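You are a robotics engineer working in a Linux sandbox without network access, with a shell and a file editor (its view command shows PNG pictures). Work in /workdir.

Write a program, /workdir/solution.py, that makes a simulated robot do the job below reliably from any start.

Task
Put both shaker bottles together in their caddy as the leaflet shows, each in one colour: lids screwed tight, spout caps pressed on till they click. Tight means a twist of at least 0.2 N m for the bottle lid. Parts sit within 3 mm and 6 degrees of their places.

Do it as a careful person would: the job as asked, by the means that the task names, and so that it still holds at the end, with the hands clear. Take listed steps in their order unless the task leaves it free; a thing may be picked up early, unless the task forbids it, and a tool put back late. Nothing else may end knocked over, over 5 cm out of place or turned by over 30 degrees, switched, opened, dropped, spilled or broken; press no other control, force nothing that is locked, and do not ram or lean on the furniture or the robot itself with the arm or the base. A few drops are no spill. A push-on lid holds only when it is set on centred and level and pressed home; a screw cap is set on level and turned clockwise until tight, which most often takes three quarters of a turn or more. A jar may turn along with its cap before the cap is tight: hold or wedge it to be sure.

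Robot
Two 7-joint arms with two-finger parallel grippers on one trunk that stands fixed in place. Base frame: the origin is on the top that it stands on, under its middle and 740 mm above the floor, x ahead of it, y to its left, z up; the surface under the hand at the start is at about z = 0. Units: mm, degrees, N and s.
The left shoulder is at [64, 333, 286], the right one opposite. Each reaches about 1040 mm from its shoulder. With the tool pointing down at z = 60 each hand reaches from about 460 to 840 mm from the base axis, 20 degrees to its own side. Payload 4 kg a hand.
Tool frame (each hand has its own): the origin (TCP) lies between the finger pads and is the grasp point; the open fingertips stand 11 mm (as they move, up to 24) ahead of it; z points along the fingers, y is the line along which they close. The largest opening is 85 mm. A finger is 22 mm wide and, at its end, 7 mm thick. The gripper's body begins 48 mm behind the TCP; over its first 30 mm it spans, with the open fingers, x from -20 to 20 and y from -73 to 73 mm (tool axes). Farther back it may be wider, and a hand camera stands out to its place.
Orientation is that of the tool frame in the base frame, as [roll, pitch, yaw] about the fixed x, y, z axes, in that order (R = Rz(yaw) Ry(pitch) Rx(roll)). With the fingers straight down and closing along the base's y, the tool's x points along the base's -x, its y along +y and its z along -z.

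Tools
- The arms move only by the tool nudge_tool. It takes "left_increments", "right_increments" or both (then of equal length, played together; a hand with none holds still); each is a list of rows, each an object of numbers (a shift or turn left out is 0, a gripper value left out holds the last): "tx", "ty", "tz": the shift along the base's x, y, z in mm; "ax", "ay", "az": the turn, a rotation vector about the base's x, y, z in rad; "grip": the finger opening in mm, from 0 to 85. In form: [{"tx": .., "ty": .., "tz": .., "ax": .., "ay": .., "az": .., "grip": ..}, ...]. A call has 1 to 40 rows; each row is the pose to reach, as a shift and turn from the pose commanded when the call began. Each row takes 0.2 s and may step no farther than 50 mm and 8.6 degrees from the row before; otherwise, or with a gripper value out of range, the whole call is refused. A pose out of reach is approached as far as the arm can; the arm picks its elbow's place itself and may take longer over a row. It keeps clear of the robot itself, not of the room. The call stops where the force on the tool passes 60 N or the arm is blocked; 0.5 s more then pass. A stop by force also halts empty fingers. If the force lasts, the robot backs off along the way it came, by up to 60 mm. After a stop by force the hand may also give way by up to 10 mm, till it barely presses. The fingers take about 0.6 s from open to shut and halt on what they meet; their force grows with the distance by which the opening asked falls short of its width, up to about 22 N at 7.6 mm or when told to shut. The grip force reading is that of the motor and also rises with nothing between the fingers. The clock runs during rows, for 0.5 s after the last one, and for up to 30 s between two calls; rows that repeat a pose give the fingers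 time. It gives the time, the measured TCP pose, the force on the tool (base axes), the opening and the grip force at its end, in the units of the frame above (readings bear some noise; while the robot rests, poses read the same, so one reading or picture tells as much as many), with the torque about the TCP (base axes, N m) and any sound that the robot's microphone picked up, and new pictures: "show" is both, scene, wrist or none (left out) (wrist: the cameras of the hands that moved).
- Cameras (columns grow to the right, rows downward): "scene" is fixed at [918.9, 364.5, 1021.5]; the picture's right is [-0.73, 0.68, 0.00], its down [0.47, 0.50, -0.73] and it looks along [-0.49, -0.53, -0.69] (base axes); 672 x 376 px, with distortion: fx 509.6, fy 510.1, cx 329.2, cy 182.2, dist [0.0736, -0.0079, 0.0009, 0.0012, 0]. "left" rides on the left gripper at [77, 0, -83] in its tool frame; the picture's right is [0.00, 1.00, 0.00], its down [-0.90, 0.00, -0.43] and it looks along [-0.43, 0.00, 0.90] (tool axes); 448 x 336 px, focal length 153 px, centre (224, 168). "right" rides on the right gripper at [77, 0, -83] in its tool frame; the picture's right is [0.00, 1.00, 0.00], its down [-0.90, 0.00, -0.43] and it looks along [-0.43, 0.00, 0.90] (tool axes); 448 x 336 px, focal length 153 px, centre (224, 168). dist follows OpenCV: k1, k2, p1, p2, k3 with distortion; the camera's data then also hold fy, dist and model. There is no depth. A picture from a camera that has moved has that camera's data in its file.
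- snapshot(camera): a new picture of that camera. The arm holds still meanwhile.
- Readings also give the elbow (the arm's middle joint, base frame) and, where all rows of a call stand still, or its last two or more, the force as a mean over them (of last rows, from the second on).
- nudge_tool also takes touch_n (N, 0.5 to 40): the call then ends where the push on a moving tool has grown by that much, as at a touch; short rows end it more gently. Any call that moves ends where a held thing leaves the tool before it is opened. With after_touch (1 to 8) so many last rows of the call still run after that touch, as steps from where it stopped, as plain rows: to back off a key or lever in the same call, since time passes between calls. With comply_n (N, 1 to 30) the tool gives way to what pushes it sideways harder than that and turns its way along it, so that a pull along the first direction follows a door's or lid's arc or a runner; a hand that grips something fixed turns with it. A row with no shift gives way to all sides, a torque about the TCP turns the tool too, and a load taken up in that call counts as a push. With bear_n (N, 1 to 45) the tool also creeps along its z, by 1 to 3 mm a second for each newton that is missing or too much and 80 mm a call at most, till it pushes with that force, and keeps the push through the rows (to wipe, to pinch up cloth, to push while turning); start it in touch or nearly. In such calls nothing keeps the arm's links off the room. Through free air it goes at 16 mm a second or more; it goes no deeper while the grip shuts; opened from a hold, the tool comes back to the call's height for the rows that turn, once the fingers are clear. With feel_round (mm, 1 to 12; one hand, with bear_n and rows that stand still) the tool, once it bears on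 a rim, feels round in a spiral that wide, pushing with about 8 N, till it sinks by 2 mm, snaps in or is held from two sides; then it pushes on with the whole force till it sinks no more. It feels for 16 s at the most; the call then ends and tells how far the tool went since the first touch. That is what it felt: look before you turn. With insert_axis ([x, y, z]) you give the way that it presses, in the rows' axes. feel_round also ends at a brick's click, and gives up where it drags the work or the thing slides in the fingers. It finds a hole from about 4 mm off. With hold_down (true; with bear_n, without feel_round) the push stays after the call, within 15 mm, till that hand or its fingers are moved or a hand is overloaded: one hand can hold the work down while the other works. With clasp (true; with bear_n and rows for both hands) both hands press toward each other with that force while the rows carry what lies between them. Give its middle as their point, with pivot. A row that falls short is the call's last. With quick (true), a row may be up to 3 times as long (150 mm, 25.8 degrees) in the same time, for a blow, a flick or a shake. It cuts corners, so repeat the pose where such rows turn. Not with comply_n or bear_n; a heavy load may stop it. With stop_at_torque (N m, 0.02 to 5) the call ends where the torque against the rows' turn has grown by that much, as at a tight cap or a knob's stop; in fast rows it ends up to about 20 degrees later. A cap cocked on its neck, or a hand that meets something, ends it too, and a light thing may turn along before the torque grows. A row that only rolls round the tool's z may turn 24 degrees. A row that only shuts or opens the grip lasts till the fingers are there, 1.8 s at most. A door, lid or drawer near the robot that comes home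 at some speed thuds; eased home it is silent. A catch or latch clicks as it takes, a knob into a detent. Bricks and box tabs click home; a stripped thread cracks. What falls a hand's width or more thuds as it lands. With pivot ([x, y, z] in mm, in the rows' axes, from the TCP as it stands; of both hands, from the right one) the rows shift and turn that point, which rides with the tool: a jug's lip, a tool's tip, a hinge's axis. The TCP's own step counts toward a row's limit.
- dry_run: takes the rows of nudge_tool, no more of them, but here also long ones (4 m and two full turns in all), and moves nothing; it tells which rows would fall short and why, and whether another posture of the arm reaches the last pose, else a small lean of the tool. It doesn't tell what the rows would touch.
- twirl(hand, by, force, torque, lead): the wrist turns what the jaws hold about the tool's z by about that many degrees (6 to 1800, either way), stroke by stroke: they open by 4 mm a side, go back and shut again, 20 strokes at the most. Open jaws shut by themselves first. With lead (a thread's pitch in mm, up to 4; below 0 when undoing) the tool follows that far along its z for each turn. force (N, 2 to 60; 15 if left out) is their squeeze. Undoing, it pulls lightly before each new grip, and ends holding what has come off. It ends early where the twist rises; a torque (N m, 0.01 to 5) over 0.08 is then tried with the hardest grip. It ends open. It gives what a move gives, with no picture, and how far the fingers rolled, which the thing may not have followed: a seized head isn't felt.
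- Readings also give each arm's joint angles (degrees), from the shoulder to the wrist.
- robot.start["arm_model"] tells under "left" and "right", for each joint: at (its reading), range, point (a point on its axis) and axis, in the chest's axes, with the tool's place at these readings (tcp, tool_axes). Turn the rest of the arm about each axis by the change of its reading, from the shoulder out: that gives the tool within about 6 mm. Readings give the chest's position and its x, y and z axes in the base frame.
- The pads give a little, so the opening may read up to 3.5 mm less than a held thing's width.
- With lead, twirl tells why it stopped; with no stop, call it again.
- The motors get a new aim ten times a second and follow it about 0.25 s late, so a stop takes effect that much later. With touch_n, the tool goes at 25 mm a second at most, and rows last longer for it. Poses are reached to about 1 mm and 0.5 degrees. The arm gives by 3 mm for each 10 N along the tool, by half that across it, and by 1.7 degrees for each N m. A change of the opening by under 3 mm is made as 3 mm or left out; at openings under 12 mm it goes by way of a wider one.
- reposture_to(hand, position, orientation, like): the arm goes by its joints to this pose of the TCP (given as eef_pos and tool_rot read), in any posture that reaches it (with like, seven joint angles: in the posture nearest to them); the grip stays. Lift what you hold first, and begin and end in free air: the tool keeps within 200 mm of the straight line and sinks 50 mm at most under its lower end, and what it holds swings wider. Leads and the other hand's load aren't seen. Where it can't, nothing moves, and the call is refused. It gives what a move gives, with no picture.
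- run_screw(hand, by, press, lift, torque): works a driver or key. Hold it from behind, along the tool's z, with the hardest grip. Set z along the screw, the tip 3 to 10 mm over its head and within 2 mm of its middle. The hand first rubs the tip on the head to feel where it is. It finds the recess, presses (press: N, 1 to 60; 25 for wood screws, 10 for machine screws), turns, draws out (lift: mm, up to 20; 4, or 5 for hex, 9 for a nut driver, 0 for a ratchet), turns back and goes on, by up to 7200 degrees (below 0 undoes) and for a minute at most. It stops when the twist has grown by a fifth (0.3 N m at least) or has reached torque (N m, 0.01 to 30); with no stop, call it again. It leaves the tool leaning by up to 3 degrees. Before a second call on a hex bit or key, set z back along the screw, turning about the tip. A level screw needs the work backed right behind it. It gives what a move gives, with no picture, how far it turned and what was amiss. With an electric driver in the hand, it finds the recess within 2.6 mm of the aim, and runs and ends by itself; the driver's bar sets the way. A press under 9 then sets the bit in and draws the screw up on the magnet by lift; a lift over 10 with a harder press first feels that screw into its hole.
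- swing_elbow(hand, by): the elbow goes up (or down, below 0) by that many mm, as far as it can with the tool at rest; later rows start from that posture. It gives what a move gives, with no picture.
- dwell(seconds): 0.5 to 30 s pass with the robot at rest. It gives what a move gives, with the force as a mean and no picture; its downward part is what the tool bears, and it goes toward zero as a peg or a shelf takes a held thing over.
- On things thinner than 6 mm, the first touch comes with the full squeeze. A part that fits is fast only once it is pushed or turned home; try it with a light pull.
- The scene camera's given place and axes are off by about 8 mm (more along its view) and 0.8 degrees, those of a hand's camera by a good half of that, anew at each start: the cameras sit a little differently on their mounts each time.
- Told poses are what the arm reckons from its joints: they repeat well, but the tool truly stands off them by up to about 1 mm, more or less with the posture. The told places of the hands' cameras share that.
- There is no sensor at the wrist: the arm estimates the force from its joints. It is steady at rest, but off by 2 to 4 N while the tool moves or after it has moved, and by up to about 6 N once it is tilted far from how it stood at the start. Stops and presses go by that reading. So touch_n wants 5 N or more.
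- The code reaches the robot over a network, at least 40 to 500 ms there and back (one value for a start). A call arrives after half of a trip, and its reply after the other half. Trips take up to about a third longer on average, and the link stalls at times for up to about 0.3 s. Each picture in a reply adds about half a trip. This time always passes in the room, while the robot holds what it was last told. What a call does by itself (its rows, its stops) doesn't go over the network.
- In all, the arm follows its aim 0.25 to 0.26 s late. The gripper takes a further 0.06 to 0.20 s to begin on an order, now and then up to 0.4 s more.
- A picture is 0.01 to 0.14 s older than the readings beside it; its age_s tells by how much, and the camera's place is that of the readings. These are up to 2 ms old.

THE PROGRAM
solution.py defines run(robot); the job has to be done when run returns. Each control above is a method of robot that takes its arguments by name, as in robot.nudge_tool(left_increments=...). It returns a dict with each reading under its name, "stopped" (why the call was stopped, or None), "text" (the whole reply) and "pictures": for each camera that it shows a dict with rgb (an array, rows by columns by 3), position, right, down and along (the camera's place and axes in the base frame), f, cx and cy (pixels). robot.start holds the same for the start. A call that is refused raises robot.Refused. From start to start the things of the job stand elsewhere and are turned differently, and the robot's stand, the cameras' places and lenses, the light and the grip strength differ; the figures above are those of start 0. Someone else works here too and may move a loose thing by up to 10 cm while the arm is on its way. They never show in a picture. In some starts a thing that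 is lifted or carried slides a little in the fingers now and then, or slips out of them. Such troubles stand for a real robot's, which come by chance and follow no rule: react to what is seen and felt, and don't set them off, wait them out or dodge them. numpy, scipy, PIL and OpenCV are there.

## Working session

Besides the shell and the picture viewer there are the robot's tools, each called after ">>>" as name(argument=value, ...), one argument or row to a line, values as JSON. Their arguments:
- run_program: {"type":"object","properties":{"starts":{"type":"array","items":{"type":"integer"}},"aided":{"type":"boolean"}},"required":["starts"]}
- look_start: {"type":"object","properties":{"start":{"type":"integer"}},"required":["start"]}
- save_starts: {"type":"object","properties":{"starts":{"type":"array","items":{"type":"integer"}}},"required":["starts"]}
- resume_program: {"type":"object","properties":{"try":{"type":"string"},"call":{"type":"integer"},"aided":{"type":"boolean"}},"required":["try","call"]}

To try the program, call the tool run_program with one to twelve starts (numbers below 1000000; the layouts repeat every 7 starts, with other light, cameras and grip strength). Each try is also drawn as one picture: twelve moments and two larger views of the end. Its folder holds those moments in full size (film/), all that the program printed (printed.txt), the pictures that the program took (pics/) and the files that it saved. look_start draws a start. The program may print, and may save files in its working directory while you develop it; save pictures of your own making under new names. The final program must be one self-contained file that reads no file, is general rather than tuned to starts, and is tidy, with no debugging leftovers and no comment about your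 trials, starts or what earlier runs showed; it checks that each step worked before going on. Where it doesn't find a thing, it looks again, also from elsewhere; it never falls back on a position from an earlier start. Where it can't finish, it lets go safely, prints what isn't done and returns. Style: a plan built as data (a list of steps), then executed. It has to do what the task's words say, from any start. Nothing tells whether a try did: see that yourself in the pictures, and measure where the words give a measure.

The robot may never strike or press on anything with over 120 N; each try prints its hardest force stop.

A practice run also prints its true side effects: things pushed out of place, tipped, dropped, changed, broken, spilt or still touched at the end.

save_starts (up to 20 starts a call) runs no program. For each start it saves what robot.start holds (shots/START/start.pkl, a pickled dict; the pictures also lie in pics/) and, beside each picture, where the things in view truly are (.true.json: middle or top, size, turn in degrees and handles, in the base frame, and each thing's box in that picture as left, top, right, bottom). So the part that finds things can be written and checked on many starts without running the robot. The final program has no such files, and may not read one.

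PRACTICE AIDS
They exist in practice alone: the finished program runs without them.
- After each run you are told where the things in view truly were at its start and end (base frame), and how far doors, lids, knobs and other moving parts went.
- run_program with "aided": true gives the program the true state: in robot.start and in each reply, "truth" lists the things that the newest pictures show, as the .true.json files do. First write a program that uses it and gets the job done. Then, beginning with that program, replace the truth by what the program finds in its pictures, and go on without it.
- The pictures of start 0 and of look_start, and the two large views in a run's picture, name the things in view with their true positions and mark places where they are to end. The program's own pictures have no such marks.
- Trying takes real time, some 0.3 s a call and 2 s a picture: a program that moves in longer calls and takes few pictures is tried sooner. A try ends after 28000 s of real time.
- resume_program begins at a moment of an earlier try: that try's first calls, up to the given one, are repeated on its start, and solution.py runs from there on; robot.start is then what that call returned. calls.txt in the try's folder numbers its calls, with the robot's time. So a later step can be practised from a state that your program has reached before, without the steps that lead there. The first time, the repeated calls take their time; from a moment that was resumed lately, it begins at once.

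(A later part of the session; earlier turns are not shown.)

```bash
cd /workdir && cat src/a_base.py src/b_world.py
```

```text
"""Put two shaker bottles together in their caddy. Lengths in mm, angles in degrees."""
from contextlib import suppress
from copy import copy
from dataclasses import dataclass, replace
from functools import lru_cache, partial
from itertools import chain, product

import cv2
import numpy as np
from scipy.spatial import ConvexHull
from scipy.spatial.distance import cdist
from scipy.spatial.transform import Rotation

UP = np.array([0.0, 0.0, 1.0])
SIDES = ("left", "right")


class Trouble(Exception):
    """A step did not work out; it may be tried again."""


# ---------------------------------------------------------------- geometry

def wrap(angle):
    return (angle + 180) % 360 - 180


def unit(vector):
    return vector / max(np.linalg.norm(vector), 1e-9)


def heading(angle):
    return np.array([np.cos(np.radians(angle)), np.sin(np.radians(angle)), 0.0])


def bearing(vector):
    return np.degrees(np.arctan2(vector[1], vector[0]))


def turn(axis, angle):
    return cv2.Rodrigues(np.radians(angle) * np.asarray(axis, float))[0]


def rotvec(matrix):
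    return Rotation.from_matrix(matrix).as_rotvec()


def frame_of(axis):
    """Axes whose third one is the given direction."""
    first = unit(np.cross([0, 1, 0] if abs(axis[1]) < 0.9 else [1, 0, 0], axis))
    return np.c_[first, np.cross(axis, first), axis]


def attitude(yaw, tilt=0.0):
    """Tool axes with level jaws: the camera lies toward yaw, and the wrist leans that way by tilt."""
    return turn(UP, yaw) @ turn([0, 1, 0], tilt) @ np.diag([1.0, -1.0, -1.0])


def yaw_and_tilt(axes):
    yaw = bearing(axes[:, 1]) + 90
    return yaw, np.degrees(np.arctan2(-axes[:, 2] @ heading(yaw), -axes[2, 2]))


def reach_of_tips(opening):
    """How far the fingertips stand ahead of the TCP."""
    return 24 - 13 * (opening / 85) ** 2.4


@lru_cache(maxsize=None)
def hand_spheres(opening):
    """The hand as rows of (x, y, z, radius) in tool axes."""
    tip, half = reach_of_tips(opening), opening / 2
    finger = [(x, half + 4, tip - back, 4) for x in (-7, 0, 7) for back in (4, 13, 22, 31)]
    for x in (-9, 9):
        finger += [(x, half + 10, tip - 44, 10), (x, half + 22, tip - 48, 10),
                   (x, half / 2 + 40, tip / 2 - 61, 11), (x, 57, -75, 12), (x, half / 2 + 9, tip / 2 - 58, 10)]
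    finger += [(0, 22, -68, 20), (-42, 12, -94, 17), (-42, 12, -106, 17), (52, 30, -154, 22)]
    middle = [(0, 0, -68, 20), (83, 0, -95, 22), (55, 0, -105, 15), (52, 0, -154, 22), (0, 0, -270, 48)]
    middle += [(0, 0, z, 42) for z in range(-120, -250, -30)]
    return np.array(finger + [(x, -y, z, r) for x, y, z, r in finger] + middle, float)


def gap(spheres, others):
    """The least distance between two sets of spheres."""
    return (cdist(spheres[:, :3], others[:, :3]) - spheres[:, 3:] - others[:, 3]).min()


class Arm:
    """Kinematics of one arm: a ball shoulder, an elbow and a ball wrist."""

    def __init__(self, start, side):
        model, chest = start["arm_model"][side], np.array(start["chest axes"], float)
        self.side, self.sign = side, 1 if side == "right" else -1
        self.zero, self.limits = np.array(model["at"]), np.array(model["range"])
        self.points = np.array(model["point"]) @ chest + start["chest position"]
        self.axes = np.array([unit(axis) for axis in np.array(model["axis"]) @ chest])
        self.tcp = np.array(model["tcp"]) @ chest + start["chest position"]
        self.tool = (np.array(model["tool_axes"]) @ chest).T
        self.shoulder = np.r_[self.points[0, :2], self.points[1, 2]]
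        pivots = np.vstack([self.points[1::2], self.tcp])
        self.upper, self.fore, self.hand = np.linalg.norm(np.diff(pivots, axis=0), axis=1)

    def forward(self, joints):
        """The posture that these joint angles give."""
        axes, shift, places = np.eye(3), np.zeros(3), []
        for point, axis, angle in zip(self.points, self.axes, joints - self.zero):
            places.append(axes @ point + shift)
            axes = axes @ turn(axis, angle)
            shift = places[-1] - axes @ point
        along, upper = unit(places[5] - self.shoulder), places[3] - self.shoulder
        swivel = np.degrees(np.arctan2(upper @ np.cross(UP, along), upper @ (UP - along[2] * along)))
        return Posture(self, axes @ self.tcp + shift, axes @ self.tool, np.array(joints), places[3], swivel)

    def inverse(self, place, axes, swivel=0.0, flip=False):
        """The posture for a tool pose, with the elbow swivelled from its highest place."""
        rough = self.forward(self.ideal(place, axes, swivel, flip))
        joints = self.ideal(2 * place - rough.place, axes, swivel, flip) if rough.slack() > -15 else rough.joints
        return Posture(self, np.array(place, float), axes, joints, rough.elbow, swivel)

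    def ideal(self, place, axes, swivel, flip):
        """Joint angles of an arm without the small offsets between its links."""
        line = place - self.hand * axes[:, 2] - self.shoulder
        span, along = np.linalg.norm(line), unit(line)
        bend = np.degrees(np.arccos(np.clip(
            (span ** 2 - self.upper ** 2 - self.fore ** 2) / (2 * self.upper * self.fore), -1, 1)))
        aside = turn(along, -swivel) @ unit(UP - along[2] * along)
        run = np.clip((span ** 2 + self.upper ** 2 - self.fore ** 2) / (2 * span * self.upper), -1, 1)
        upper, hinge = run * along + np.sqrt(1 - run ** 2) * aside, np.cross(aside, along)
        frame = np.c_[np.cross(hinge, upper), hinge, upper]
        wrist = (frame @ turn([0, 1, 0], bend)).T @ axes * [-1, -1, 1]
        joints = np.r_[self.euler(frame), bend, self.euler(wrist)]
        if abs(joints[2]) > 90:
            joints[:3] = wrap(joints[0] + 180), -joints[1], wrap(joints[2] + 180)
        if flip:
            joints[4:] = wrap(joints[4] + 180), -joints[5], wrap(joints[6] + 180)
        joints[::2] *= self.sign * np.array([1, -1, -1, -1])
        return joints

    @staticmethod
    def euler(m):
        return np.degrees([np.arctan2(m[1, 2], m[0, 2]), np.arccos(np.clip(m[2, 2], -1, 1)),
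                           np.arctan2(m[2, 1], -m[2, 0])])

    def column(self):
        return np.array([[*self.shoulder[:2], height, 50] for height in range(25, 300, 50)])

    def outward(self, place):
        return bearing(place - self.shoulder)


@dataclass
class Posture:
    arm: Arm
    place: np.ndarray
    axes: np.ndarray
    joints: np.ndarray
    elbow: np.ndarray
    swivel: float

    def shifted(self, shift):
        return self.arm.inverse(self.place + shift, self.axes, self.swivel, self.joints[5] < 0)

    def slack(self):
        """Degrees left to the nearest joint limit, or to a stretched elbow or wrist."""
        low, high = self.arm.limits.T
        return min((self.joints - low).min(), (high - self.joints).min(),
                   self.joints[3] - 20, abs(self.joints[5]) - 15)

    def hand(self, opening):
        spheres = hand_spheres(round(opening)).copy()
        spheres[:, :3] = spheres[:, :3] @ self.axes.T + self.place
        return spheres

    def links(self):
        wrist = self.place - self.arm.hand * self.axes[:, 2]
        line = np.vstack([np.linspace(wrist, self.elbow, 7), np.linspace(self.elbow, self.arm.shoulder, 9)[1:]])
        return np.c_[line, [54] + [48] * 5 + [70] * 9]


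def apart(first, second):
    """The least distance between two arms, each given as the spheres of its hand and of its links."""
    return min(gap(np.vstack(first), second[0]), gap(first[0], second[1]), gap(first[1], second[1]) - 30)


def block(middle, top, radius=0.0, half=(0.0, 0.0), yaw=0.0):
    """An upright box with rounded corners that stands on the table."""
    return np.r_[middle[:2], heading(yaw)[:2], half, radius, top]


def clearance(spheres, blocks):
    """The least distance from spheres to the blocks."""
    x, y, cos, sin, length, width, radius, top = blocks.T
    dx, dy = spheres[:, :1] - x, spheres[:, 1:2] - y
    a, b = abs(dx * cos + dy * sin) - length, abs(dy * cos - dx * sin) - width
    side = np.hypot(a.clip(0), b.clip(0)) + np.maximum(a, b).clip(None, 0) - radius
    over = spheres[:, 2:3] - top
    return (np.hypot(side.clip(0), over.clip(0)) + np.maximum(side, over).clip(None, 0) - spheres[:, 3:]).min()


# ---------------------------------------------------------------- the things

CADDY_HALF, CADDY_TOP, WELL_FLOOR = (95.0, 45.0), 34.0, 10.0
TRAY_FLOOR, TRAY_RIM = 4.0, 15.0
BOTTLE_RADIUS = {"yellow": 25.5, "teal": 29.0}
BOTTLE_HEIGHT = {"yellow": 96.0, "teal": 116.0}
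WELL_OFFSET = {"yellow": 50.0, "teal": -50.0}
ENTRY_DEPTH = {"bottle": CADDY_TOP - WELL_FLOOR, "ball": 3.0, "grid": 14.0, "lid": 6.0, "cap": 8.0}
BOTTLE_FLOOR, LID_TRAVEL = 5.0, 6.0
TRAY_HALVES = {"bottle tray": (95.0, 120.0), "lid tray": (95.0, 135.0)}
RING = np.array([heading(angle) for angle in np.arange(0, 360, 7.5)])


def profile(kind, colour):
    """A part as convex sections, each a list of (radius, height above the foot)."""
    r, h = BOTTLE_RADIUS[colour], BOTTLE_HEIGHT[colour]
    return {
        "bottle": [[(r - 2, 0), (r - 0.3, 3), (r - 0.3, h - 15), (r - 3, h - 13)], [(r - 3, h - 13), (r - 2.7, h)]],
        "ball": [[(14 * np.sin(a), 14 - 14 * np.cos(a)) for a in np.linspace(0, np.pi, 17)]],
        "grid": [[(r - 8, 0), (r - 6, 1.5), (r - 6, 4.7)], [(5.5, 4), (5.5, 25)]],
        "lid": [[(r, 0), (r + 1, 1), (r + 1, 17), (11, 22)], [(11, 22), (11, 35)]],
        "cap": [[(14, 0), (15, 1), (15, 14), (13, 16)]],
    }[kind]


def rings(kind, colour):
    """The round edges that show from above within its outline, each as (radius, height above the foot)."""
    r, h = BOTTLE_RADIUS[colour], BOTTLE_HEIGHT[colour]
    return {
        "bottle": [(r - 8, h - ENTRY_DEPTH["grid"])],
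        "grid": [(r - 10, 4.0), (5.5, 25.0)],
        "lid": [(8.2, 35.0)],
    }.get(kind, [])


def lathe(section):
    return np.vstack([radius * RING + height * UP for radius, height in section])


def slab(half, top, corner=0.0):
    """The corners of a box that stands on the table, rounded as seen from above."""
    rim = np.sign(RING + 1e-6)[:, :2] * (np.array(half) - corner) + corner * RING[:, :2]
    return np.vstack([np.c_[rim, np.full(len(rim), height)] for height in (4, top)])


class Thing:
    """A rigid thing: convex pieces and flat hollows in its own axes, and where it stands."""
    colour, tone, hollows, height, buried = None, "grey", (), 0.0, -1.0
    fitted = disturbed = plain = False

    def __init__(self, name):
        self.name, self.foot, self.frame = name, None, np.eye(3)

    def __str__(self):
        return self.name

    def placed(self, points):
        return points @ self.frame.T + self.foot

    @property
    def axis(self):
        return self.frame[:, 2]

    @property
    def yaw(self):
        return bearing(self.frame[:, 0])

    @property
    def top(self):
        return self.foot + self.height * self.axis

    @property
    def middle(self):
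        return self.foot + self.height / 2 * self.axis


class Part(Thing):
    def __init__(self, kind, colour):
        super().__init__(f"ball for the {colour} bottle" if kind == "ball" else f"{colour} {kind}")
        self.kind, self.colour, self.tone = kind, colour, colour
        self.sections = [np.array(section, float) for section in profile(kind, colour)]
        self.pieces = [lathe(section) for section in self.sections]
        self.hollows = [lathe([ring]) for ring in rings(kind, colour)]
        self.radius, self.height = np.vstack(self.sections).max(axis=0)

    @property
    def width(self):
        """Its width between the fingers; an upright grid is taken by its knob."""
        return 2 * (self.sections[-1][0, 0] if self.kind == "grid" and self.upright else self.radius)

    @property
    def upright(self):
        return self.axis[2] > 0.97

    @property
    def plain(self):
        """Whether its colour does not set it off from what lies behind it."""
        return self.kind == "ball" or self.fitted and self.kind in ("grid", "cap")

    @property
    def buried(self):
        """The height below which its outline is hidden in its seat."""
        return {"bottle": ENTRY_DEPTH["bottle"] + 2, "grid": 7}.get(self.kind, -1) if self.fitted else -1

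    def rests(self):
        """The ways it can lie on a level floor, as (tilt, height of its middle)."""
        half = np.vstack(self.sections) - [0, self.height / 2]
        hull = ConvexHull(np.vstack([half, half * [-1, 1]]))
        return [(np.degrees(np.arctan2(abs(out), -up)), -offset)
                for ends, (out, up, offset) in zip(hull.simplices, hull.equations)
                if out > -0.01 and np.linalg.norm(np.subtract(*hull.points[ends])) > 12]

    def blocks(self):
        if self.upright:
            return [block(self.foot, self.foot[2] + top, radius)
                    for radius, top in (section.max(axis=0) for section in self.sections)]
        lean = np.linalg.norm(self.axis[:2])
        top = max(self.foot[2], self.top[2]) + self.radius * lean
        if lean < 0.7:
            return [block(self.middle, top, self.radius)]
        return [block(self.middle, top, 0, (self.height / 2, self.radius), bearing(self.axis))]


class Caddy(Thing):
    kind, tone, half, height = "caddy", "dark", CADDY_HALF, CADDY_TOP
    pieces = [slab(CADDY_HALF, CADDY_TOP)]
    hollows = [lathe([(radius + 1, CADDY_TOP)]) + WELL_OFFSET[colour] * heading(0)
               for colour, radius in BOTTLE_RADIUS.items()]

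    def well(self, colour):
        return self.placed(np.array([WELL_OFFSET[colour], 0, WELL_FLOOR]))

    def blocks(self):
        return [block(self.foot, self.height, 0, self.half, self.yaw)]


class Tray(Thing):
    kind, height = "tray", TRAY_RIM

    def __init__(self, name, half):
        super().__init__(name)
        self.half, self.pieces = np.array(half), [slab(half, TRAY_RIM, 18)]

    def holds(self, place, margin=0.0):
        return self.foot is not None and (abs((place - self.foot) @ self.frame)[:2] < self.half - margin).all()

    def blocks(self):
        (length, width), (along, across, _) = self.half - 3, self.frame.T
        return [block(self.foot + sign * offset, TRAY_RIM, 3, half, self.yaw) for sign in (-1, 1)
                for offset, half in ((length * along, (0, width)), (width * across, (length, 0)))]


class Fingertips(Thing):
    """The ends of the wide-open fingers, in tool axes."""
    kind, buried = "fingertips", 1.0
    pieces = [np.array([(x * width, side * y, z) for x in (-1, 1) for y in (42.6, 49.9)
                        for width, z in ((10.3, 0), (10.3, 8.5), (8.5, 10.7))]) for side in (-1, 1)]

    def __init__(self, posture):
        super().__init__(self.kind)
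        self.foot, self.frame = posture.place, posture.axes


def rectangle(middle, half, yaw):
    return np.array([middle[:2] + (a * half[0] * heading(yaw) + b * half[1] * heading(yaw + 90))[:2]
                     for a, b in ((1, 1), (-1, 1), (-1, -1), (1, -1))])


class World:
    """What is known of the table top, and how near the arms come to it."""

    def __init__(self, arms):
        self.parts = {(kind, colour): Part(kind, colour)
                      for kind in ("bottle", "ball", "grid", "lid", "cap") for colour in BOTTLE_RADIUS}
        self.caddy, self.trays = Caddy("caddy"), [Tray(*item) for item in TRAY_HALVES.items()]
        self.columns = {side: block(arm.shoulder, arm.shoulder[2] + 45, 56) for side, arm in arms.items()}
        self.mast = [block((10, 0), 115, 65), *(block((45 - top / 4, 0), top, 35) for top in range(250, 1000, 150))]
        shoulders = np.array([arm.shoulder[:2] for arm in arms.values()])
        self.fence = np.array([shoulders.min(axis=0) - [280, 140], shoulders.max(axis=0) + [600, 140]])

    def widen(self, places, margin):
        """Note that no wall stands near these places; beyond the fence one may."""
        points = np.vstack([self.fence, *(place[:2] + side * margin for place in places for side in (-1, 1))])
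        self.fence = np.array([points.min(axis=0), points.max(axis=0)])

    def within(self, spheres):
        """The least distance from spheres to the fence."""
        return (np.minimum(spheres[:, :2] - self.fence[0], self.fence[1] - spheres[:, :2]) - spheres[:, 3:]).min()

    def things(self):
        """All things whose place is known."""
        return [thing for thing in (self.caddy, *self.trays, *self.parts.values()) if thing.foot is not None]

    def stack(self, colour):
        """The bottle of this colour with what has been fitted to it."""
        return [part for part in self.parts.values() if part.colour == colour and part.fitted]

    def support(self, part):
        """The thing that the part goes into or onto."""
        if part.kind == "bottle":
            return self.caddy
        return self.parts["lid" if part.kind == "cap" else "bottle", part.colour]

    def seat(self, part):
        """Where the part's foot belongs when the hand lets it go."""
        if part.kind == "bottle":
            return self.caddy.well(part.colour)
        return self.support(part).top - ENTRY_DEPTH[part.kind] * UP

    def set_in(self, part):
        """Note that the part has been let go at its seat."""
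        part.foot, part.frame, part.fitted, part.disturbed = self.seat(part), np.eye(3), True, False
        if part.kind == "ball":
            part.foot[2] = WELL_FLOOR + BOTTLE_FLOOR
        elif part.kind == "grid":
            self.support(part).hollows = [part.hollows[0] + (part.foot[2] - WELL_FLOOR) * UP]

    def floor(self, place):
        return TRAY_FLOOR if any(tray.holds(place) for tray in self.trays) else 0.0

    def free_spots(self, part):
        """Spots on the trays with room for the part, the roomiest first, and the spot where it last was."""
        others = np.array([item for thing in self.things() if thing is not part for item in thing.blocks()])
        spots = [tray.placed(np.array([x, y, TRAY_FLOOR])) for tray in self.trays
                 for x, y in product(*(np.linspace(42 - half, half - 42, 5) for half in tray.half))]
        rated = [(clearance(np.r_[spot, part.radius][None], others), spot) for spot in spots]
        spots = [spot for free, spot in sorted(rated, key=lambda item: -item[0]) if free > 8]
        return spots + [np.r_[part.middle[:2], self.floor(part.middle)]]

    def room(self, without=()):
        """A function that gives the least distance from spheres to anything but these parts."""
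        blocks = [*self.mast, *self.columns.values()]
        floors = [block((0, 0), 0, 0, (3000, 3000))]
        floors += [block(tray.foot, TRAY_FLOOR, 0, tray.half, tray.yaw) for tray in self.trays if tray.foot is not None]
        strays = [thing for thing in self.things() if thing.colour and not (thing.fitted or self.floor(thing.middle))]
        corners = [rectangle(thing.middle, getattr(thing, "half", (70, 70)), thing.yaw)
                   for thing in self.things() if thing not in strays]
        blocks += [item for thing in self.things() if thing not in without for item in thing.blocks()]
        blocks, floors = np.array(blocks), np.array(floors)
        edges = ConvexHull(np.vstack(corners)).equations if corners else np.array([[0, 0, 1e3]])

        def distance(spheres):
            # Beyond the work area other things may stand, such as the leaflet: keep above a slope there.
            beyond = (spheres[:, :2] @ edges[:, :2].T + edges[:, 2]).max(axis=1)
            for stray in strays:
                beyond = np.minimum(beyond, np.linalg.norm(spheres[:, :2] - stray.middle[:2], axis=1) - 90)
            slope = np.maximum(spheres[:, 2] - 270, (spheres[:, 2] - 2 * (beyond - 60)) / np.sqrt(5))
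            floor = clearance(spheres, floors) + 3
            return min(clearance(spheres, blocks), floor, (slope - spheres[:, 3]).min(), self.within(spheres))
        return distance
```

```bash
cd /workdir && cat src/c_eyes.py src/d_motion.py
```

```text
# ---------------------------------------------------------------- finding things

MAP = np.moveaxis(np.mgrid[-350:750:3.0, -1100:1100:3.0, 0:1][..., 0], 0, -1)
CAMERA_ERROR = np.array([2, 2, 3, 0.15, 0.15, 0.15, 0.1])
SEEN, PLAIN_SEEN = 0.33, {"ball": 0.2, "grid": 0.45, "cap": 0.2}


def enough(thing):
    """The least quality of a fit at which the thing counts as seen."""
    return PLAIN_SEEN[thing.kind] if thing.plain else SEEN


def peaks(scores, spacing, count):
    """The indices of the highest local peaks."""
    found = np.argwhere((scores >= cv2.dilate(scores, np.ones((spacing, spacing)))) & (scores > 0))
    return found[np.argsort(-scores[tuple(found.T)])[:count]]


def posed(thing, middle, frame):
    """A copy of the thing, posed with its middle here."""
    guess = copy(thing)
    guess.frame, guess.foot = frame, middle - thing.height / 2 * frame[:, 2]
    return guess


def holder_guesses(view, thing):
    """Where the rims of a tray or of the caddy match the edges on a map of the table."""
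    level = MAP + thing.height * UP
    pixels = view.project(level)
    seen = view.inside(pixels) & (sample(view.robot_depth, pixels) > view.distance(level))
    slopes = np.gradient(cv2.GaussianBlur(sample(view.tones["dark"], pixels), (0, 0), 1.5))
    slopes = [slope * seen / (np.hypot(*slopes) + 0.03) for slope in slopes]
    yaws, scores = range(0, 180, 5), []
    for yaw in yaws:
        shape = np.zeros((121, 121), np.float32)
        for index, piece in enumerate([*thing.pieces, *thing.hollows]):
            view.fill(shape, (piece @ turn(UP, yaw).T)[:, 1::-1] / 3 + 60, 3 if index else 1)
        rims = np.gradient(cv2.GaussianBlur(shape, (0, 0), 1))
        scores.append(sum(cv2.filter2D(slope, -1, rim) for slope, rim in zip(slopes, rims)))
    for spot in map(tuple, peaks(np.max(scores, axis=0), 15, 3)):
        yaw = yaws[np.argmax([score[spot] for score in scores])]
        for flip in (0, 180) if thing.hollows else (0,):
            yield posed(thing, MAP[spot] + thing.height / 2 * UP, turn(UP, yaw + flip))


def ball_guesses(view, ball, world, cover):
    """Where small bright spots without colour show."""
    white = view.rgb.min(axis=2)
    glints = np.max([cv2.GaussianBlur(white, (0, 0), size) - cv2.GaussianBlur(white, (0, 0), 3 * size)
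                     for size in (1.5, 3)], axis=0)
    for pixel in peaks(glints * (cover == 0), 9, 25)[:, ::-1]:
        middle = view.on_level(pixel, world.floor(view.on_level(pixel, ball.radius)) + ball.radius)
        if view.distance(middle) < 600:
            yield posed(ball, middle, np.eye(3))


def part_guesses(view, part, world, cover):
    """Poses in which the part fills a patch of its colour; one that was dropped may lie any way up."""
    def filling(patch, centre, tilt, height, yaw):
        aim = centre
        for _ in range(3):
            level = world.floor(view.on_level(aim, height + TRAY_FLOOR)) + height
            guess = posed(part, view.on_level(aim, level), turn(UP, yaw) @ turn([0, 1, 0], tilt))
            shown = np.uint8(view.silhouette([guess]) > cover)
            aim = aim + (centre - centroid(shown) if shown.any() else 0)
        return (shown & patch).sum() / (shown | patch).sum(), guess

    patches = cv2.morphologyEx(np.uint8(view.tones[part.colour] > 0.5), cv2.MORPH_CLOSE, np.ones((3, 3))) > cover
    for contour in cv2.findContours(np.uint8(patches), cv2.RETR_EXTERNAL, cv2.CHAIN_APPROX_SIMPLE)[0]:
        patch = np.uint8(cv2.drawContours(0 * cover, [contour], 0, 1, -1) > cover)
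        for tilt, height in part.rests() if patch.sum() > 35 else ():
            if tilt == 0 or part.disturbed:
                yaws = range(0, 360, 15 if tilt % 180 else 360)
                fills = [filling(patch, centroid(patch), tilt, height, yaw) for yaw in yaws]
                yield from (guess for share, guess in sorted(fills, key=lambda item: -item[0])[:4] if share > 0.55)


def centroid(mask):
    moments = cv2.moments(mask, True)
    return np.array([moments["m10"], moments["m01"]]) / moments["m00"]


def freedom(thing, shift):
    """How a thing that rests on something may have moved, by about so many millimetres."""
    rows = np.diag([shift, shift, 0, 0, 0, shift / 2])
    if not thing.colour:
        return rows[[0, 1, 5]]
    if abs(thing.axis[2]) > 0.999 and not thing.disturbed or thing.kind == "ball":
        return rows[:2]
    return np.vstack([rows[:2], np.r_[UP, 0, 0, 0], np.c_[np.zeros((3, 3)), np.diag([1.5, 1.5, 8])]])


class Eyes:
    """Finds the things with the hands' cameras and keeps the world up to date."""

    def __init__(self, cell):
        self.cell, self.world = cell, cell.world
        self.errors = {side: np.zeros(7) for side in SIDES}

    def view(self, hand):
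        picture = self.cell.robot.snapshot(camera=hand.side)["pictures"][hand.side]
        spheres = [np.vstack([item.posture.hand(item.opening), item.posture.links()[1:], item.arm.column()])
                   for item in self.cell.hands]
        return View(picture, self.errors[hand.side], hand.posture, np.vstack(spheres))

    def cover(self, view, thing):
        """The pixels in which the thing's outline can't be made out."""
        def hides(part):
            if part.kind == "ball" or part.plain and part.kind == "grid" or part.name == thing.name:
                return False
            if thing.plain and thing.fitted and part.colour == thing.colour:
                return False
            nearer = view.distance(part.middle) < view.distance(thing.middle)
            return not thing.colour or part.colour == thing.colour or nearer
        parts = [part for part in self.world.things() if part.colour and hides(part)]
        return view.robot(view.distance(thing.middle)) | view.silhouette(parts)

    def match(self, view, thing, shift, rows=None):
        """Fit the thing to the picture; returns how well it shows there, and how much of it can."""
        cover, reach = self.cover(view, thing), np.clip(1.5 * shift * view.focal / view.distance(thing.middle), 2, 16)
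        edges = fit(thing, freedom(thing, shift) if rows is None else rows, int(reach), (view, cover))
        return edges.quality * view.hue(thing, cover), edges.share

    def guesses(self, view, thing, sought):
        if not thing.colour:
            return holder_guesses(view, thing)
        known = [part for part in self.world.things() if part.colour and part not in sought]
        cover = view.robot(view.eye[2]) | view.silhouette(known)
        return (ball_guesses if thing.kind == "ball" else part_guesses)(view, thing, self.world, cover)

    def likelihood(self, thing, guess, doubt):
        """Parts start out on the trays, and things mostly stay near to where they were."""
        if thing.foot is not None:
            return 1 - doubt * ramp(np.linalg.norm((guess.foot - thing.foot)[:2]), 150, 400)
        return 1.0 if not thing.colour or self.world.floor(guess.middle) else 0.5

    def find(self, things, views, doubt=0.65):
        """Place those of the things that the pictures agree on; returns the others."""
        rated, missing = [], list(things)
        for thing, view in product(things, views):
            for guess in self.guesses(view, thing, things):
                quality, share = self.match(view, guess, 8)
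                if quality > enough(thing) and share > 0.5:
                    others = [self.match(other, copy(guess), 8) for other in views if other is not view]
                    qualities, shares = np.array([(quality, share), *others]).T
                    score = qualities @ shares ** 2 / (shares @ shares + 0.2)
                    rated.append((score * self.likelihood(thing, guess, doubt), thing, guess))
        for score, thing, guess in sorted(rated, key=lambda item: -item[0]):
            rivals = [other for other in self.world.things()
                      if other not in missing and bool(other.colour) == bool(thing.colour)]
            spacing = min([np.linalg.norm(other.middle - guess.middle) for other in rivals], default=np.inf)
            if thing in missing and score > enough(thing) and spacing > (25 if thing.colour else 110):
                note("found", thing, round(score, 2), guess.foot, guess.axis)
                thing.foot, thing.frame = guess.foot, guess.frame
                missing.remove(thing)
        return missing

    def align(self, side, views):
        """Find roughly how the camera is shifted on the hand from how its fingertips show."""
        rated = [(0.6, np.zeros(3))]
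        for view, depth in product(views[:4], range(-24, 25, 6)):
            tips = Fingertips(view.posture)
            tips.foot = tips.foot + depth * view.axes[:, 2]
            quality = fit(tips, 5 * np.eye(6)[:3], 14, (view, view.robot(0))).quality
            rated.append((quality, (view.posture.place - tips.foot) @ view.axes))
        self.errors[side][:3] += max(rated, key=lambda item: item[0])[1]
        note("aligned", side, self.errors[side].round(1).tolist(), round(max(item[0] for item in rated), 2))

    def calibrate(self, side, views):
        """Find the camera's true place on the hand from its fingertips and from near views of the same things."""
        def poses(x):
            changes = x[7:].reshape(-1, 3) @ np.diag([10, 10, 0, 0, 0, 1])[[0, 1, 5]]
            return [moved(thing, change) for (thing, _), change in zip(groups, changes)]

        def misses(x):
            error = rough + x[:7] * CAMERA_ERROR
            seen = [edges.misses(pose, error) * (0.3 if thing.kind == "bottle" else 1)
                    for pose, (thing, found) in zip(poses(x), groups) for edges in found]
            return np.concatenate(seen + 3 * [edges.misses(None, error) for edges in tips])

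        self.align(side, views)
        rough = self.errors[side].copy()
        for reach in (10, 2, 1):
            tips = [fit(Fingertips(view.posture), reach * np.eye(6)[:3], reach + 1, (view, view.robot(0)))
                    for view in views]
            tips = [replace(edges, thing=Fingertips(edges.view.posture)) for edges in tips if edges.quality > 0.6]
            groups = []
            for thing in self.world.things():
                near = [view for view in views if view.distance(thing.middle) < 400 and not thing.plain]
                found = [fit(copy(thing), freedom(thing, reach), reach, (view, self.cover(view, thing)))
                         for view in near]
                if found := [edges for edges in found if edges.quality > 0.5 and edges.share > 0.5]:
                    groups.append((thing, found))
            if not (tips or groups):
                raise Trouble(f"the {side} camera shows nothing to go by")
            change = solve(misses, 7 + 3 * len(groups))
            self.errors[side][:] = rough + change[:7] * CAMERA_ERROR
            for (thing, _), pose in zip(groups, poses(change)):
                thing.foot, thing.frame = pose
        note("calibrated", side, self.errors[side].round(2).tolist(), len(tips), len(groups), np.median(abs(misses(change))).round(2))

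    def views_from(self, hand, place, offset, yaws):
        """Pictures with the tool at an offset from the place toward each yaw, where there is room for the hand."""
        for yaw in yaws:
            goal = hand.arm.inverse(place + offset * heading(yaw), attitude(yaw))
            if goal.slack() > 3 and hand.room(85, self.cell.rest(self.cell.other(hand)))(goal) > 15:
                self.cell.use(hand).travel(goal)
                yield self.view(hand)

    def views_of(self, hand, spot, height=260, rolls=(-45, 45)):
        """Pictures from above the spot."""
        return self.views_from(hand, np.r_[spot[:2], height], -25, hand.arm.outward(spot) + np.array(rolls))

    def views_round(self, hand, swings=(65, 0, -65)):
        """Pictures from high up, with the arm swung toward the other one by these angles."""
        yaws = hand.arm.sign * (np.array(swings) + self.cell.variation())
        return self.views_from(hand, np.r_[hand.arm.shoulder[:2], 330], 350, yaws)

    def survey(self):
        """Find all things, and calibrate both cameras on them."""
        world, views = self.world, []
        balls = [part for part in world.parts.values() if part.kind == "ball"]
        groups = [world.trays, [world.caddy], [part for part in world.parts.values() if part not in balls]]
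        for hand in self.cell.hands:
            hand.rise(max(340 - hand.place[2], 1))
            hand.grip(85)
        for hand in self.cell.hands[::-1]:
            if any(groups) or self.cell.failures:
                views += (far := list(self.views_round(hand, (65, 0))))
                self.align(hand.side, far)
                self.find(groups[0], views)
                world.widen([tray.foot for tray in world.trays if tray.foot is not None], 300)
                views += self.views_round(hand, (-65,))
                groups = [self.find(group, views) for group in groups]
        for hand in self.cell.hands:
            spots = [thing.middle for thing in world.things() if not thing.colour]
            near = [view for spot in spots for view in self.views_of(hand, spot, 170, (-60, 60, 0))]
            self.calibrate(hand.side, near or [self.view(hand)])
            views += near
        if missing := [thing for group in (*groups, balls) for thing in self.find(group, views)]:
            raise Trouble("not found: " + ", ".join(map(str, missing)))
        for part in world.parts.values():
            part.foot[2] = world.floor(part.foot)

    def search(self, thing):
        """Look for a thing that is not where it was, first from nearby and then from all round."""
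        hands = sorted((hand for hand in self.cell.hands if not hand.load),
                       key=lambda hand: np.linalg.norm(hand.place - thing.middle))
        tours = [self.views_of(hand, thing.middle) for hand in hands] + list(map(self.views_round, hands))
        thing.disturbed = bool(thing.colour)
        taken = []
        for views in map(list, tours):
            taken.append(views)
            for view in views:
                self.review(view, [thing])
            if self.recover(thing, views, 0.65):
                return True
        # Only now is it likely to have rolled far away.
        return not thing.plain and any(self.recover(thing, views, 0.35) for views in taken)

    def recover(self, thing, views, doubt):
        """Place a lost thing if these pictures show it."""
        if self.find([thing], views, doubt):
            return False
        if thing.colour:
            self.settle(thing, views)
        return True

    def settle(self, part, views):
        """Tell whether a part that was found anew rests on another thing, or stands plumb on the floor."""
        def quality(guess):
            return np.mean([view.edges(guess, cover, 1).quality for view, cover in sights])

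        raised, sights = copy(part), [(view, self.cover(view, part)) for view in views]
        for reach in (5, 3, 2):
            fit(raised, np.diag([5, 5, 10, 6, 6, 6]), reach, *sights)
        middle = np.r_[part.middle[:2], self.world.floor(part.middle) + part.height / 2]
        if raised.middle[2] > part.middle[2] + 7 and quality(raised) > quality(part) + 0.1:
            part.foot, part.frame = raised.foot, raised.frame
        elif abs(part.axis[2]) > 0.996 and abs(part.middle[2] - middle[2]) < 2.5:
            plumb = posed(part, middle, turn([1, 0, 0], 0 if part.upright else 180))
            part.foot, part.frame, part.disturbed = plumb.foot, plumb.frame, False

    def review(self, view, apart_from):
        """Find anew the loose things that the picture should show well and does not."""
        moved_away = []
        for thing in self.world.things():
            loaded = thing is self.world.caddy and any(map(self.world.stack, BOTTLE_RADIUS))
            held = any(hand.load and hand.load[0] is thing for hand in self.cell.hands)
            if not (thing in apart_from or thing.fitted or loaded or held) and view.distance(thing.middle) < 330:
                guess = copy(thing)
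                quality, share = self.match(view, guess, 5)
                if share > 0.8 and quality < enough(thing):
                    note("doubt", thing, round(quality, 2), round(share, 2))
                    moved_away.append(thing)
                elif share > 0.8 and np.linalg.norm(guess.foot - thing.foot) > 4:
                    thing.foot, thing.frame = guess.foot, guess.frame
        self.find(moved_away, [view])

    def look(self, hand, thing, view):
        """Measure the thing, and what the hand holds, in the hand's picture; tells whether the thing shows."""
        if hand.load:
            self.measure_load(hand, view)
        guess, turned = copy(thing), posed(thing, thing.middle, thing.frame * [1, -1, -1])
        quality, _ = self.match(view, guess, 4)
        if thing.disturbed and (rival := self.match(view, turned, 4)[0]) > quality + 0.09:
            quality, guess = rival, turned
        note("look", thing, round(quality, 2), round(_, 2), guess.foot - thing.foot)
        self.review(view, [thing])
        if quality < enough(thing):
            return not thing.fitted and not self.find([thing], [view])
        if not thing.fitted:
            thing.foot, thing.frame = guess.foot, guess.frame
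        elif not thing.plain:
            shift = guess.foot - thing.foot
            for part in self.world.stack(thing.colour):
                part.foot = part.foot + shift
        return True

    def measure_load(self, hand, view):
        """See how the held part lies in the fingers; it may have slid down or swung."""
        part, foot, axis = hand.load
        part.foot, part.frame = hand.place + hand.axes @ foot, frame_of(hand.axes @ axis)
        across, jaws = unit(np.cross(hand.axes[:, 1], UP)), hand.axes[:, 1]
        fits = []
        for slide, swing in ((0.4, 0.3), (5, {"bottle": 3, "grid": 2}.get(part.kind, 0.7))):
            rows = np.array([np.r_[across, 0, 0, 0], np.r_[0.7 * jaws, 0, 0, 0],
                             np.r_[slide * UP, 0, 0, 0], np.r_[0, 0, 0, swing * jaws]])
            for drop in np.arange(0, part.height / 2.5 + 2, 8) if slide > 1 else (0,):
                guess = posed(part, part.middle - drop * UP, part.frame)
                fits.append((self.match(view, guess, slide + 2, rows)[0], guess))
        note("load", part, [(round(q, 2), (hand.axes.T @ (g.foot - part.foot)).round(1).tolist(), round(np.degrees(np.cross(part.axis, g.axis) @ jaws), 1)) for q, g in fits])
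        quality, guess = max([(fits[0][0] + 0.15, fits[0][1]), *fits[1:]], key=lambda item: item[0])
        if quality > SEEN:
            part.foot, part.frame = guess.foot, guess.frame
            hand.load = part, hand.axes.T @ (part.foot - hand.place), hand.axes.T @ part.axis
        elif not part.plain:
            raise Trouble(f"the {part} lies askew in the fingers")

    def height(self, hand, part):
        """The height of the part's foot as this hand's camera sees it from the side, or None."""
        guess = copy(part)
        quality, _ = self.match(self.view(hand), guess, 4, np.diag([1.5, 1.5, 4, 0, 0, 0])[:3])
        note("height", round(quality, 2), round(_, 2), guess.foot.round(2).tolist())
        return guess.foot[2] if quality > SEEN else None


# ---------------------------------------------------------------- moving

def between(start, end, step):
    """Postures on the straight way of the joints, the last one included."""
    count = int(abs(end.joints - start.joints).max() / step) + 1
    return [start.arm.forward(joints) for joints in np.linspace(start.joints, end.joints, count + 1)[1:-1]] + [end]


def route(here, goal, room, detours=150):
    """Postures that lead clear to the goal: straight up (or else aside), across by the joints, straight down."""
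    def lifts(posture, direction=UP, step=25):
        found, least = [], min(room(posture) - 2, 4)
        for lift in range(0, 12 * step, step):
            raised = posture.shifted(lift * direction) if lift else posture
            distance = room(raised)
            if lift and (raised.slack() < min(0, posture.slack()) or distance < least):
                break
            if distance > 5:
                found.append((lift ** 2 + 3000 * max(15 - distance, 0), raised, min(distance - 2, 14)))
        return found

    def clear(start, end, need):
        count = int(abs(end.joints - start.joints).max() / 3) + 2
        steps = np.linspace(start.joints, end.joints, count + 1)[1:-1]
        return all(room(here.arm.forward(joints)) > need for first in (2, 0, 3, 1) for joints in steps[first::4])

    starts = lifts(here) or [start for aside in RING[::6] for start in lifts(here, aside, 8)]
    ends = sorted(product(starts, lifts(goal)), key=lambda pair: pair[0][0] + pair[1][0])
    for (_, start, first), (_, end, last) in ends:
        if clear(start, end, min(first, last)):
            return [start, end]
    chance = np.random.default_rng(0)
    for _ in range(detours if ends else 0):
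        (_, start, first), (_, end, last) = ends[chance.integers(len(ends))]
        share = chance.uniform(0.2, 0.8, 7)
        via = here.arm.forward(share * start.joints + (1 - share) * end.joints + chance.normal(0, 15, 7))
        usable = via.slack() > 0 and via.place[2] < 550 and room(via) > 20
        if usable and clear(start, via, first) and clear(via, end, last):
            return [start, via, end]
    return None


class Hand:
    """One arm and its gripper: readings, straight moves and planned ways."""

    def __init__(self, cell, side):
        self.cell, self.side, self.arm = cell, side, cell.arms[side]
        self.load, self.parked = None, False

    def reading(self, name):
        return np.array(self.cell.state[f"{self.side}_{name}"], float)

    @property
    def place(self):
        return self.reading("eef_pos")

    @property
    def axes(self):
        return Rotation.from_euler("xyz", self.reading("tool_rot"), degrees=True).as_matrix()

    @property
    def opening(self):
        return float(self.reading("gripper_width"))

    @property
    def posture(self):
        return replace(self.arm.forward(self.reading("joint angles")), place=self.place, axes=self.axes)

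    def play(self, poses, grip=None, **options):
        """Play poses as rows; returns why the motion stopped early, or None."""
        self.parked = False
        for first in range(0, len(poses), 40):
            rows = []
            for place, axes in poses[first:first + 40]:
                row = dict(zip(("tx", "ty", "tz", "ax", "ay", "az"),
                               np.r_[place - self.place, rotvec(axes @ self.axes.T)].tolist()))
                rows.append(row if grip is None else dict(row, grip=float(grip)))
            stopped = self.cell.call("nudge_tool", **{f"{self.side}_increments": rows}, **options)
            if self.load and ("left the tool" in (stopped or "") or self.opening < 3):
                part, self.load = self.load[0], None
                part.foot, part.frame, part.disturbed = np.r_[self.place[:2], TRAY_FLOOR], np.eye(3), True
                raise Trouble(f"the {part} has slipped out of the fingers")
            if stopped:
                return stopped
        return None

    def line(self, *goals, step=25.0, swing=6.0):
        """Poses from here through the goals, each a place and tool axes."""
        poses = [(self.place, self.axes)]
        for place, axes in goals:
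            start, frame = poses[-1]
            spin = rotvec(axes @ frame.T)
            count = max(np.linalg.norm(place - start) / step, np.degrees(np.linalg.norm(spin)) / swing)
            for share in np.linspace(0, 1, int(count) + 2)[1:]:
                poses.append((start + share * (place - start), cv2.Rodrigues(share * spin)[0] @ frame))
        return poses[1:]

    def move(self, place, axes=None, step=25.0, grip=None, within=4.0):
        """Go straight through free air and make sure of having arrived."""
        axes = self.axes if axes is None else axes
        for _ in range(3):
            poses = self.line((place, axes), step=step)
            stopped = self.play(poses + poses[-1:], grip)
            if stopped:
                raise Trouble(f"the {self.side} arm was stopped: {stopped}")
            if np.linalg.norm(self.place - place) < within:
                return
        if np.linalg.norm(self.place - place) > 4:
            raise Trouble(f"the {self.side} arm falls short")

    def feel(self, shift, force=7.0, step=3.0):
        """Go slowly by this shift until something is touched; returns the way that is left."""
        goal, axes = self.place + shift, self.axes
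        for _ in range(4):
            before = self.place
            stopped = self.play(self.line((goal, axes), step=step), touch_n=force)
            if not stopped or (self.place - before) @ unit(shift) < 1:
                break
        return (goal - self.place) @ unit(shift)

    def grip(self, opening):
        self.play([(self.place, self.axes)] * 2, float(np.clip(opening, 0, 85)))
        return self.opening

    def release(self, by):
        part, self.load = self.load[0], None
        self.grip(part.width + by)

    def rise(self, by, step=20.0):
        self.move(self.place + by * UP, step=step)

    def spheres(self, posture, opening, sag):
        """The hand and the rims of what it carries, which may hang lower by this share of its height."""
        spheres = [posture.hand(opening)]
        if self.load:
            part, foot, axis = self.load
            ring = np.array([heading(angle) for angle in range(0, 360, 45)]) @ frame_of(axis).T
            for height in np.linspace(-sag, 1, 3) * part.height:
                points = (foot + height * axis + part.radius * ring) @ posture.axes.T + posture.place
                spheres.append(np.c_[points, np.full(8, 2.0)])
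        return np.vstack(spheres)

    def room(self, opening, other=None, without=(), sag=0.0):
        """A function that gives a posture's least distance to the things and the other arm."""
        things = self.cell.world.room([*without, *(self.load or ())[:1]])
        other = other or self.cell.other(self).posture
        others = other.hand(70), other.links()

        def distance(posture):
            hand, links = self.spheres(posture, opening, sag), posture.links()
            return min(things(np.vstack([hand, links[:7]])), apart((hand, links), others))
        return distance

    def travel(self, goal):
        """Go to a posture along a clear way."""
        room = self.room(self.opening, sag=0.2)
        if not (stops := route(self.posture, goal, room)):
            # The arm picks its elbow's place itself, and may have let it sink toward something.
            self.cell.call("swing_elbow", hand=self.side, by=150)
            if not (stops := route(self.posture, goal, room)):
                raise Trouble(f"no clear way for the {self.side} arm")
        self.follow(stops)
        self.move(goal.place, goal.axes)

    def follow(self, stops):
        if np.linalg.norm(stops[0].place - self.place) > 1:
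            self.move(stops[0].place, step=20)
        for start, end in zip(stops, stops[1:]):
            change = abs(end.joints - start.joints)
            if self.load or change.max() < 20:
                goals = [(item.place, item.axes) for item in between(start, end, 4)]
                stopped = self.play(self.line(*goals, step=30, swing=8))
            else:
                hops = between(start, end, 55 * change.max() / max(change[:4].max(), 1))
                stopped = next(filter(None, map(self.reposture, hops)), None)
            if stopped:
                raise Trouble(f"the {self.side} arm was stopped: {stopped}")

    def reposture(self, goal):
        self.parked = False
        orientation = Rotation.from_matrix(goal.axes).as_euler("xyz", degrees=True)
        try:
            return self.cell.call("reposture_to", hand=self.side, position=goal.place.tolist(),
                                  orientation=orientation.tolist(), like=goal.joints.tolist())
        except self.cell.robot.Refused:
            return self.play(self.line((goal.place, goal.axes)))

    def park(self):
        if not self.parked:
            self.travel(self.cell.rest(self))
            self.parked = True


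class Cell:
    """The robot with its latest readings, and what it knows of the table."""

    def __init__(self, robot):
        self.robot, self.state, self.heard = robot, robot.start, ""
        self.arms = {side: Arm(robot.start, side) for side in SIDES}
        self.world = World(self.arms)
        self.hands = [Hand(self, side) for side in SIDES]
        self.world.widen([hand.place for hand in self.hands], 120)
        self.eyes, self.failures, self.chance = Eyes(self), 0, np.random.default_rng(0)

    def call(self, name, **arguments):
        self.state = getattr(self.robot, name)(**arguments)
        self.heard += str(self.state.get("heard") or "")
        return self.state["stopped"]

    def variation(self):
        """A chance cost that makes a new try go another way than those that failed."""
        return self.chance.uniform(0, 4 * self.failures)

    def other(self, hand):
        return self.hands[hand is self.hands[0]]

    def rest(self, hand):
        """A high posture out of the way: to the arm's own side if the work stands before it."""
        arm, caddy = hand.arm, self.world.caddy
        aside = caddy.foot is not None and np.linalg.norm((caddy.middle - arm.shoulder)[:2]) < 450
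        postures = (arm.inverse(np.r_[arm.shoulder[:2], 340] + 380 * heading(yaw), attitude(yaw))
                    for yaw in arm.sign * aside * np.array([-85, -55, -25, 0]))
        return next(posture for posture in postures if self.world.within(posture.hand(85)) > 15)

    def use(self, hand):
        self.other(hand).park()
        return hand
```

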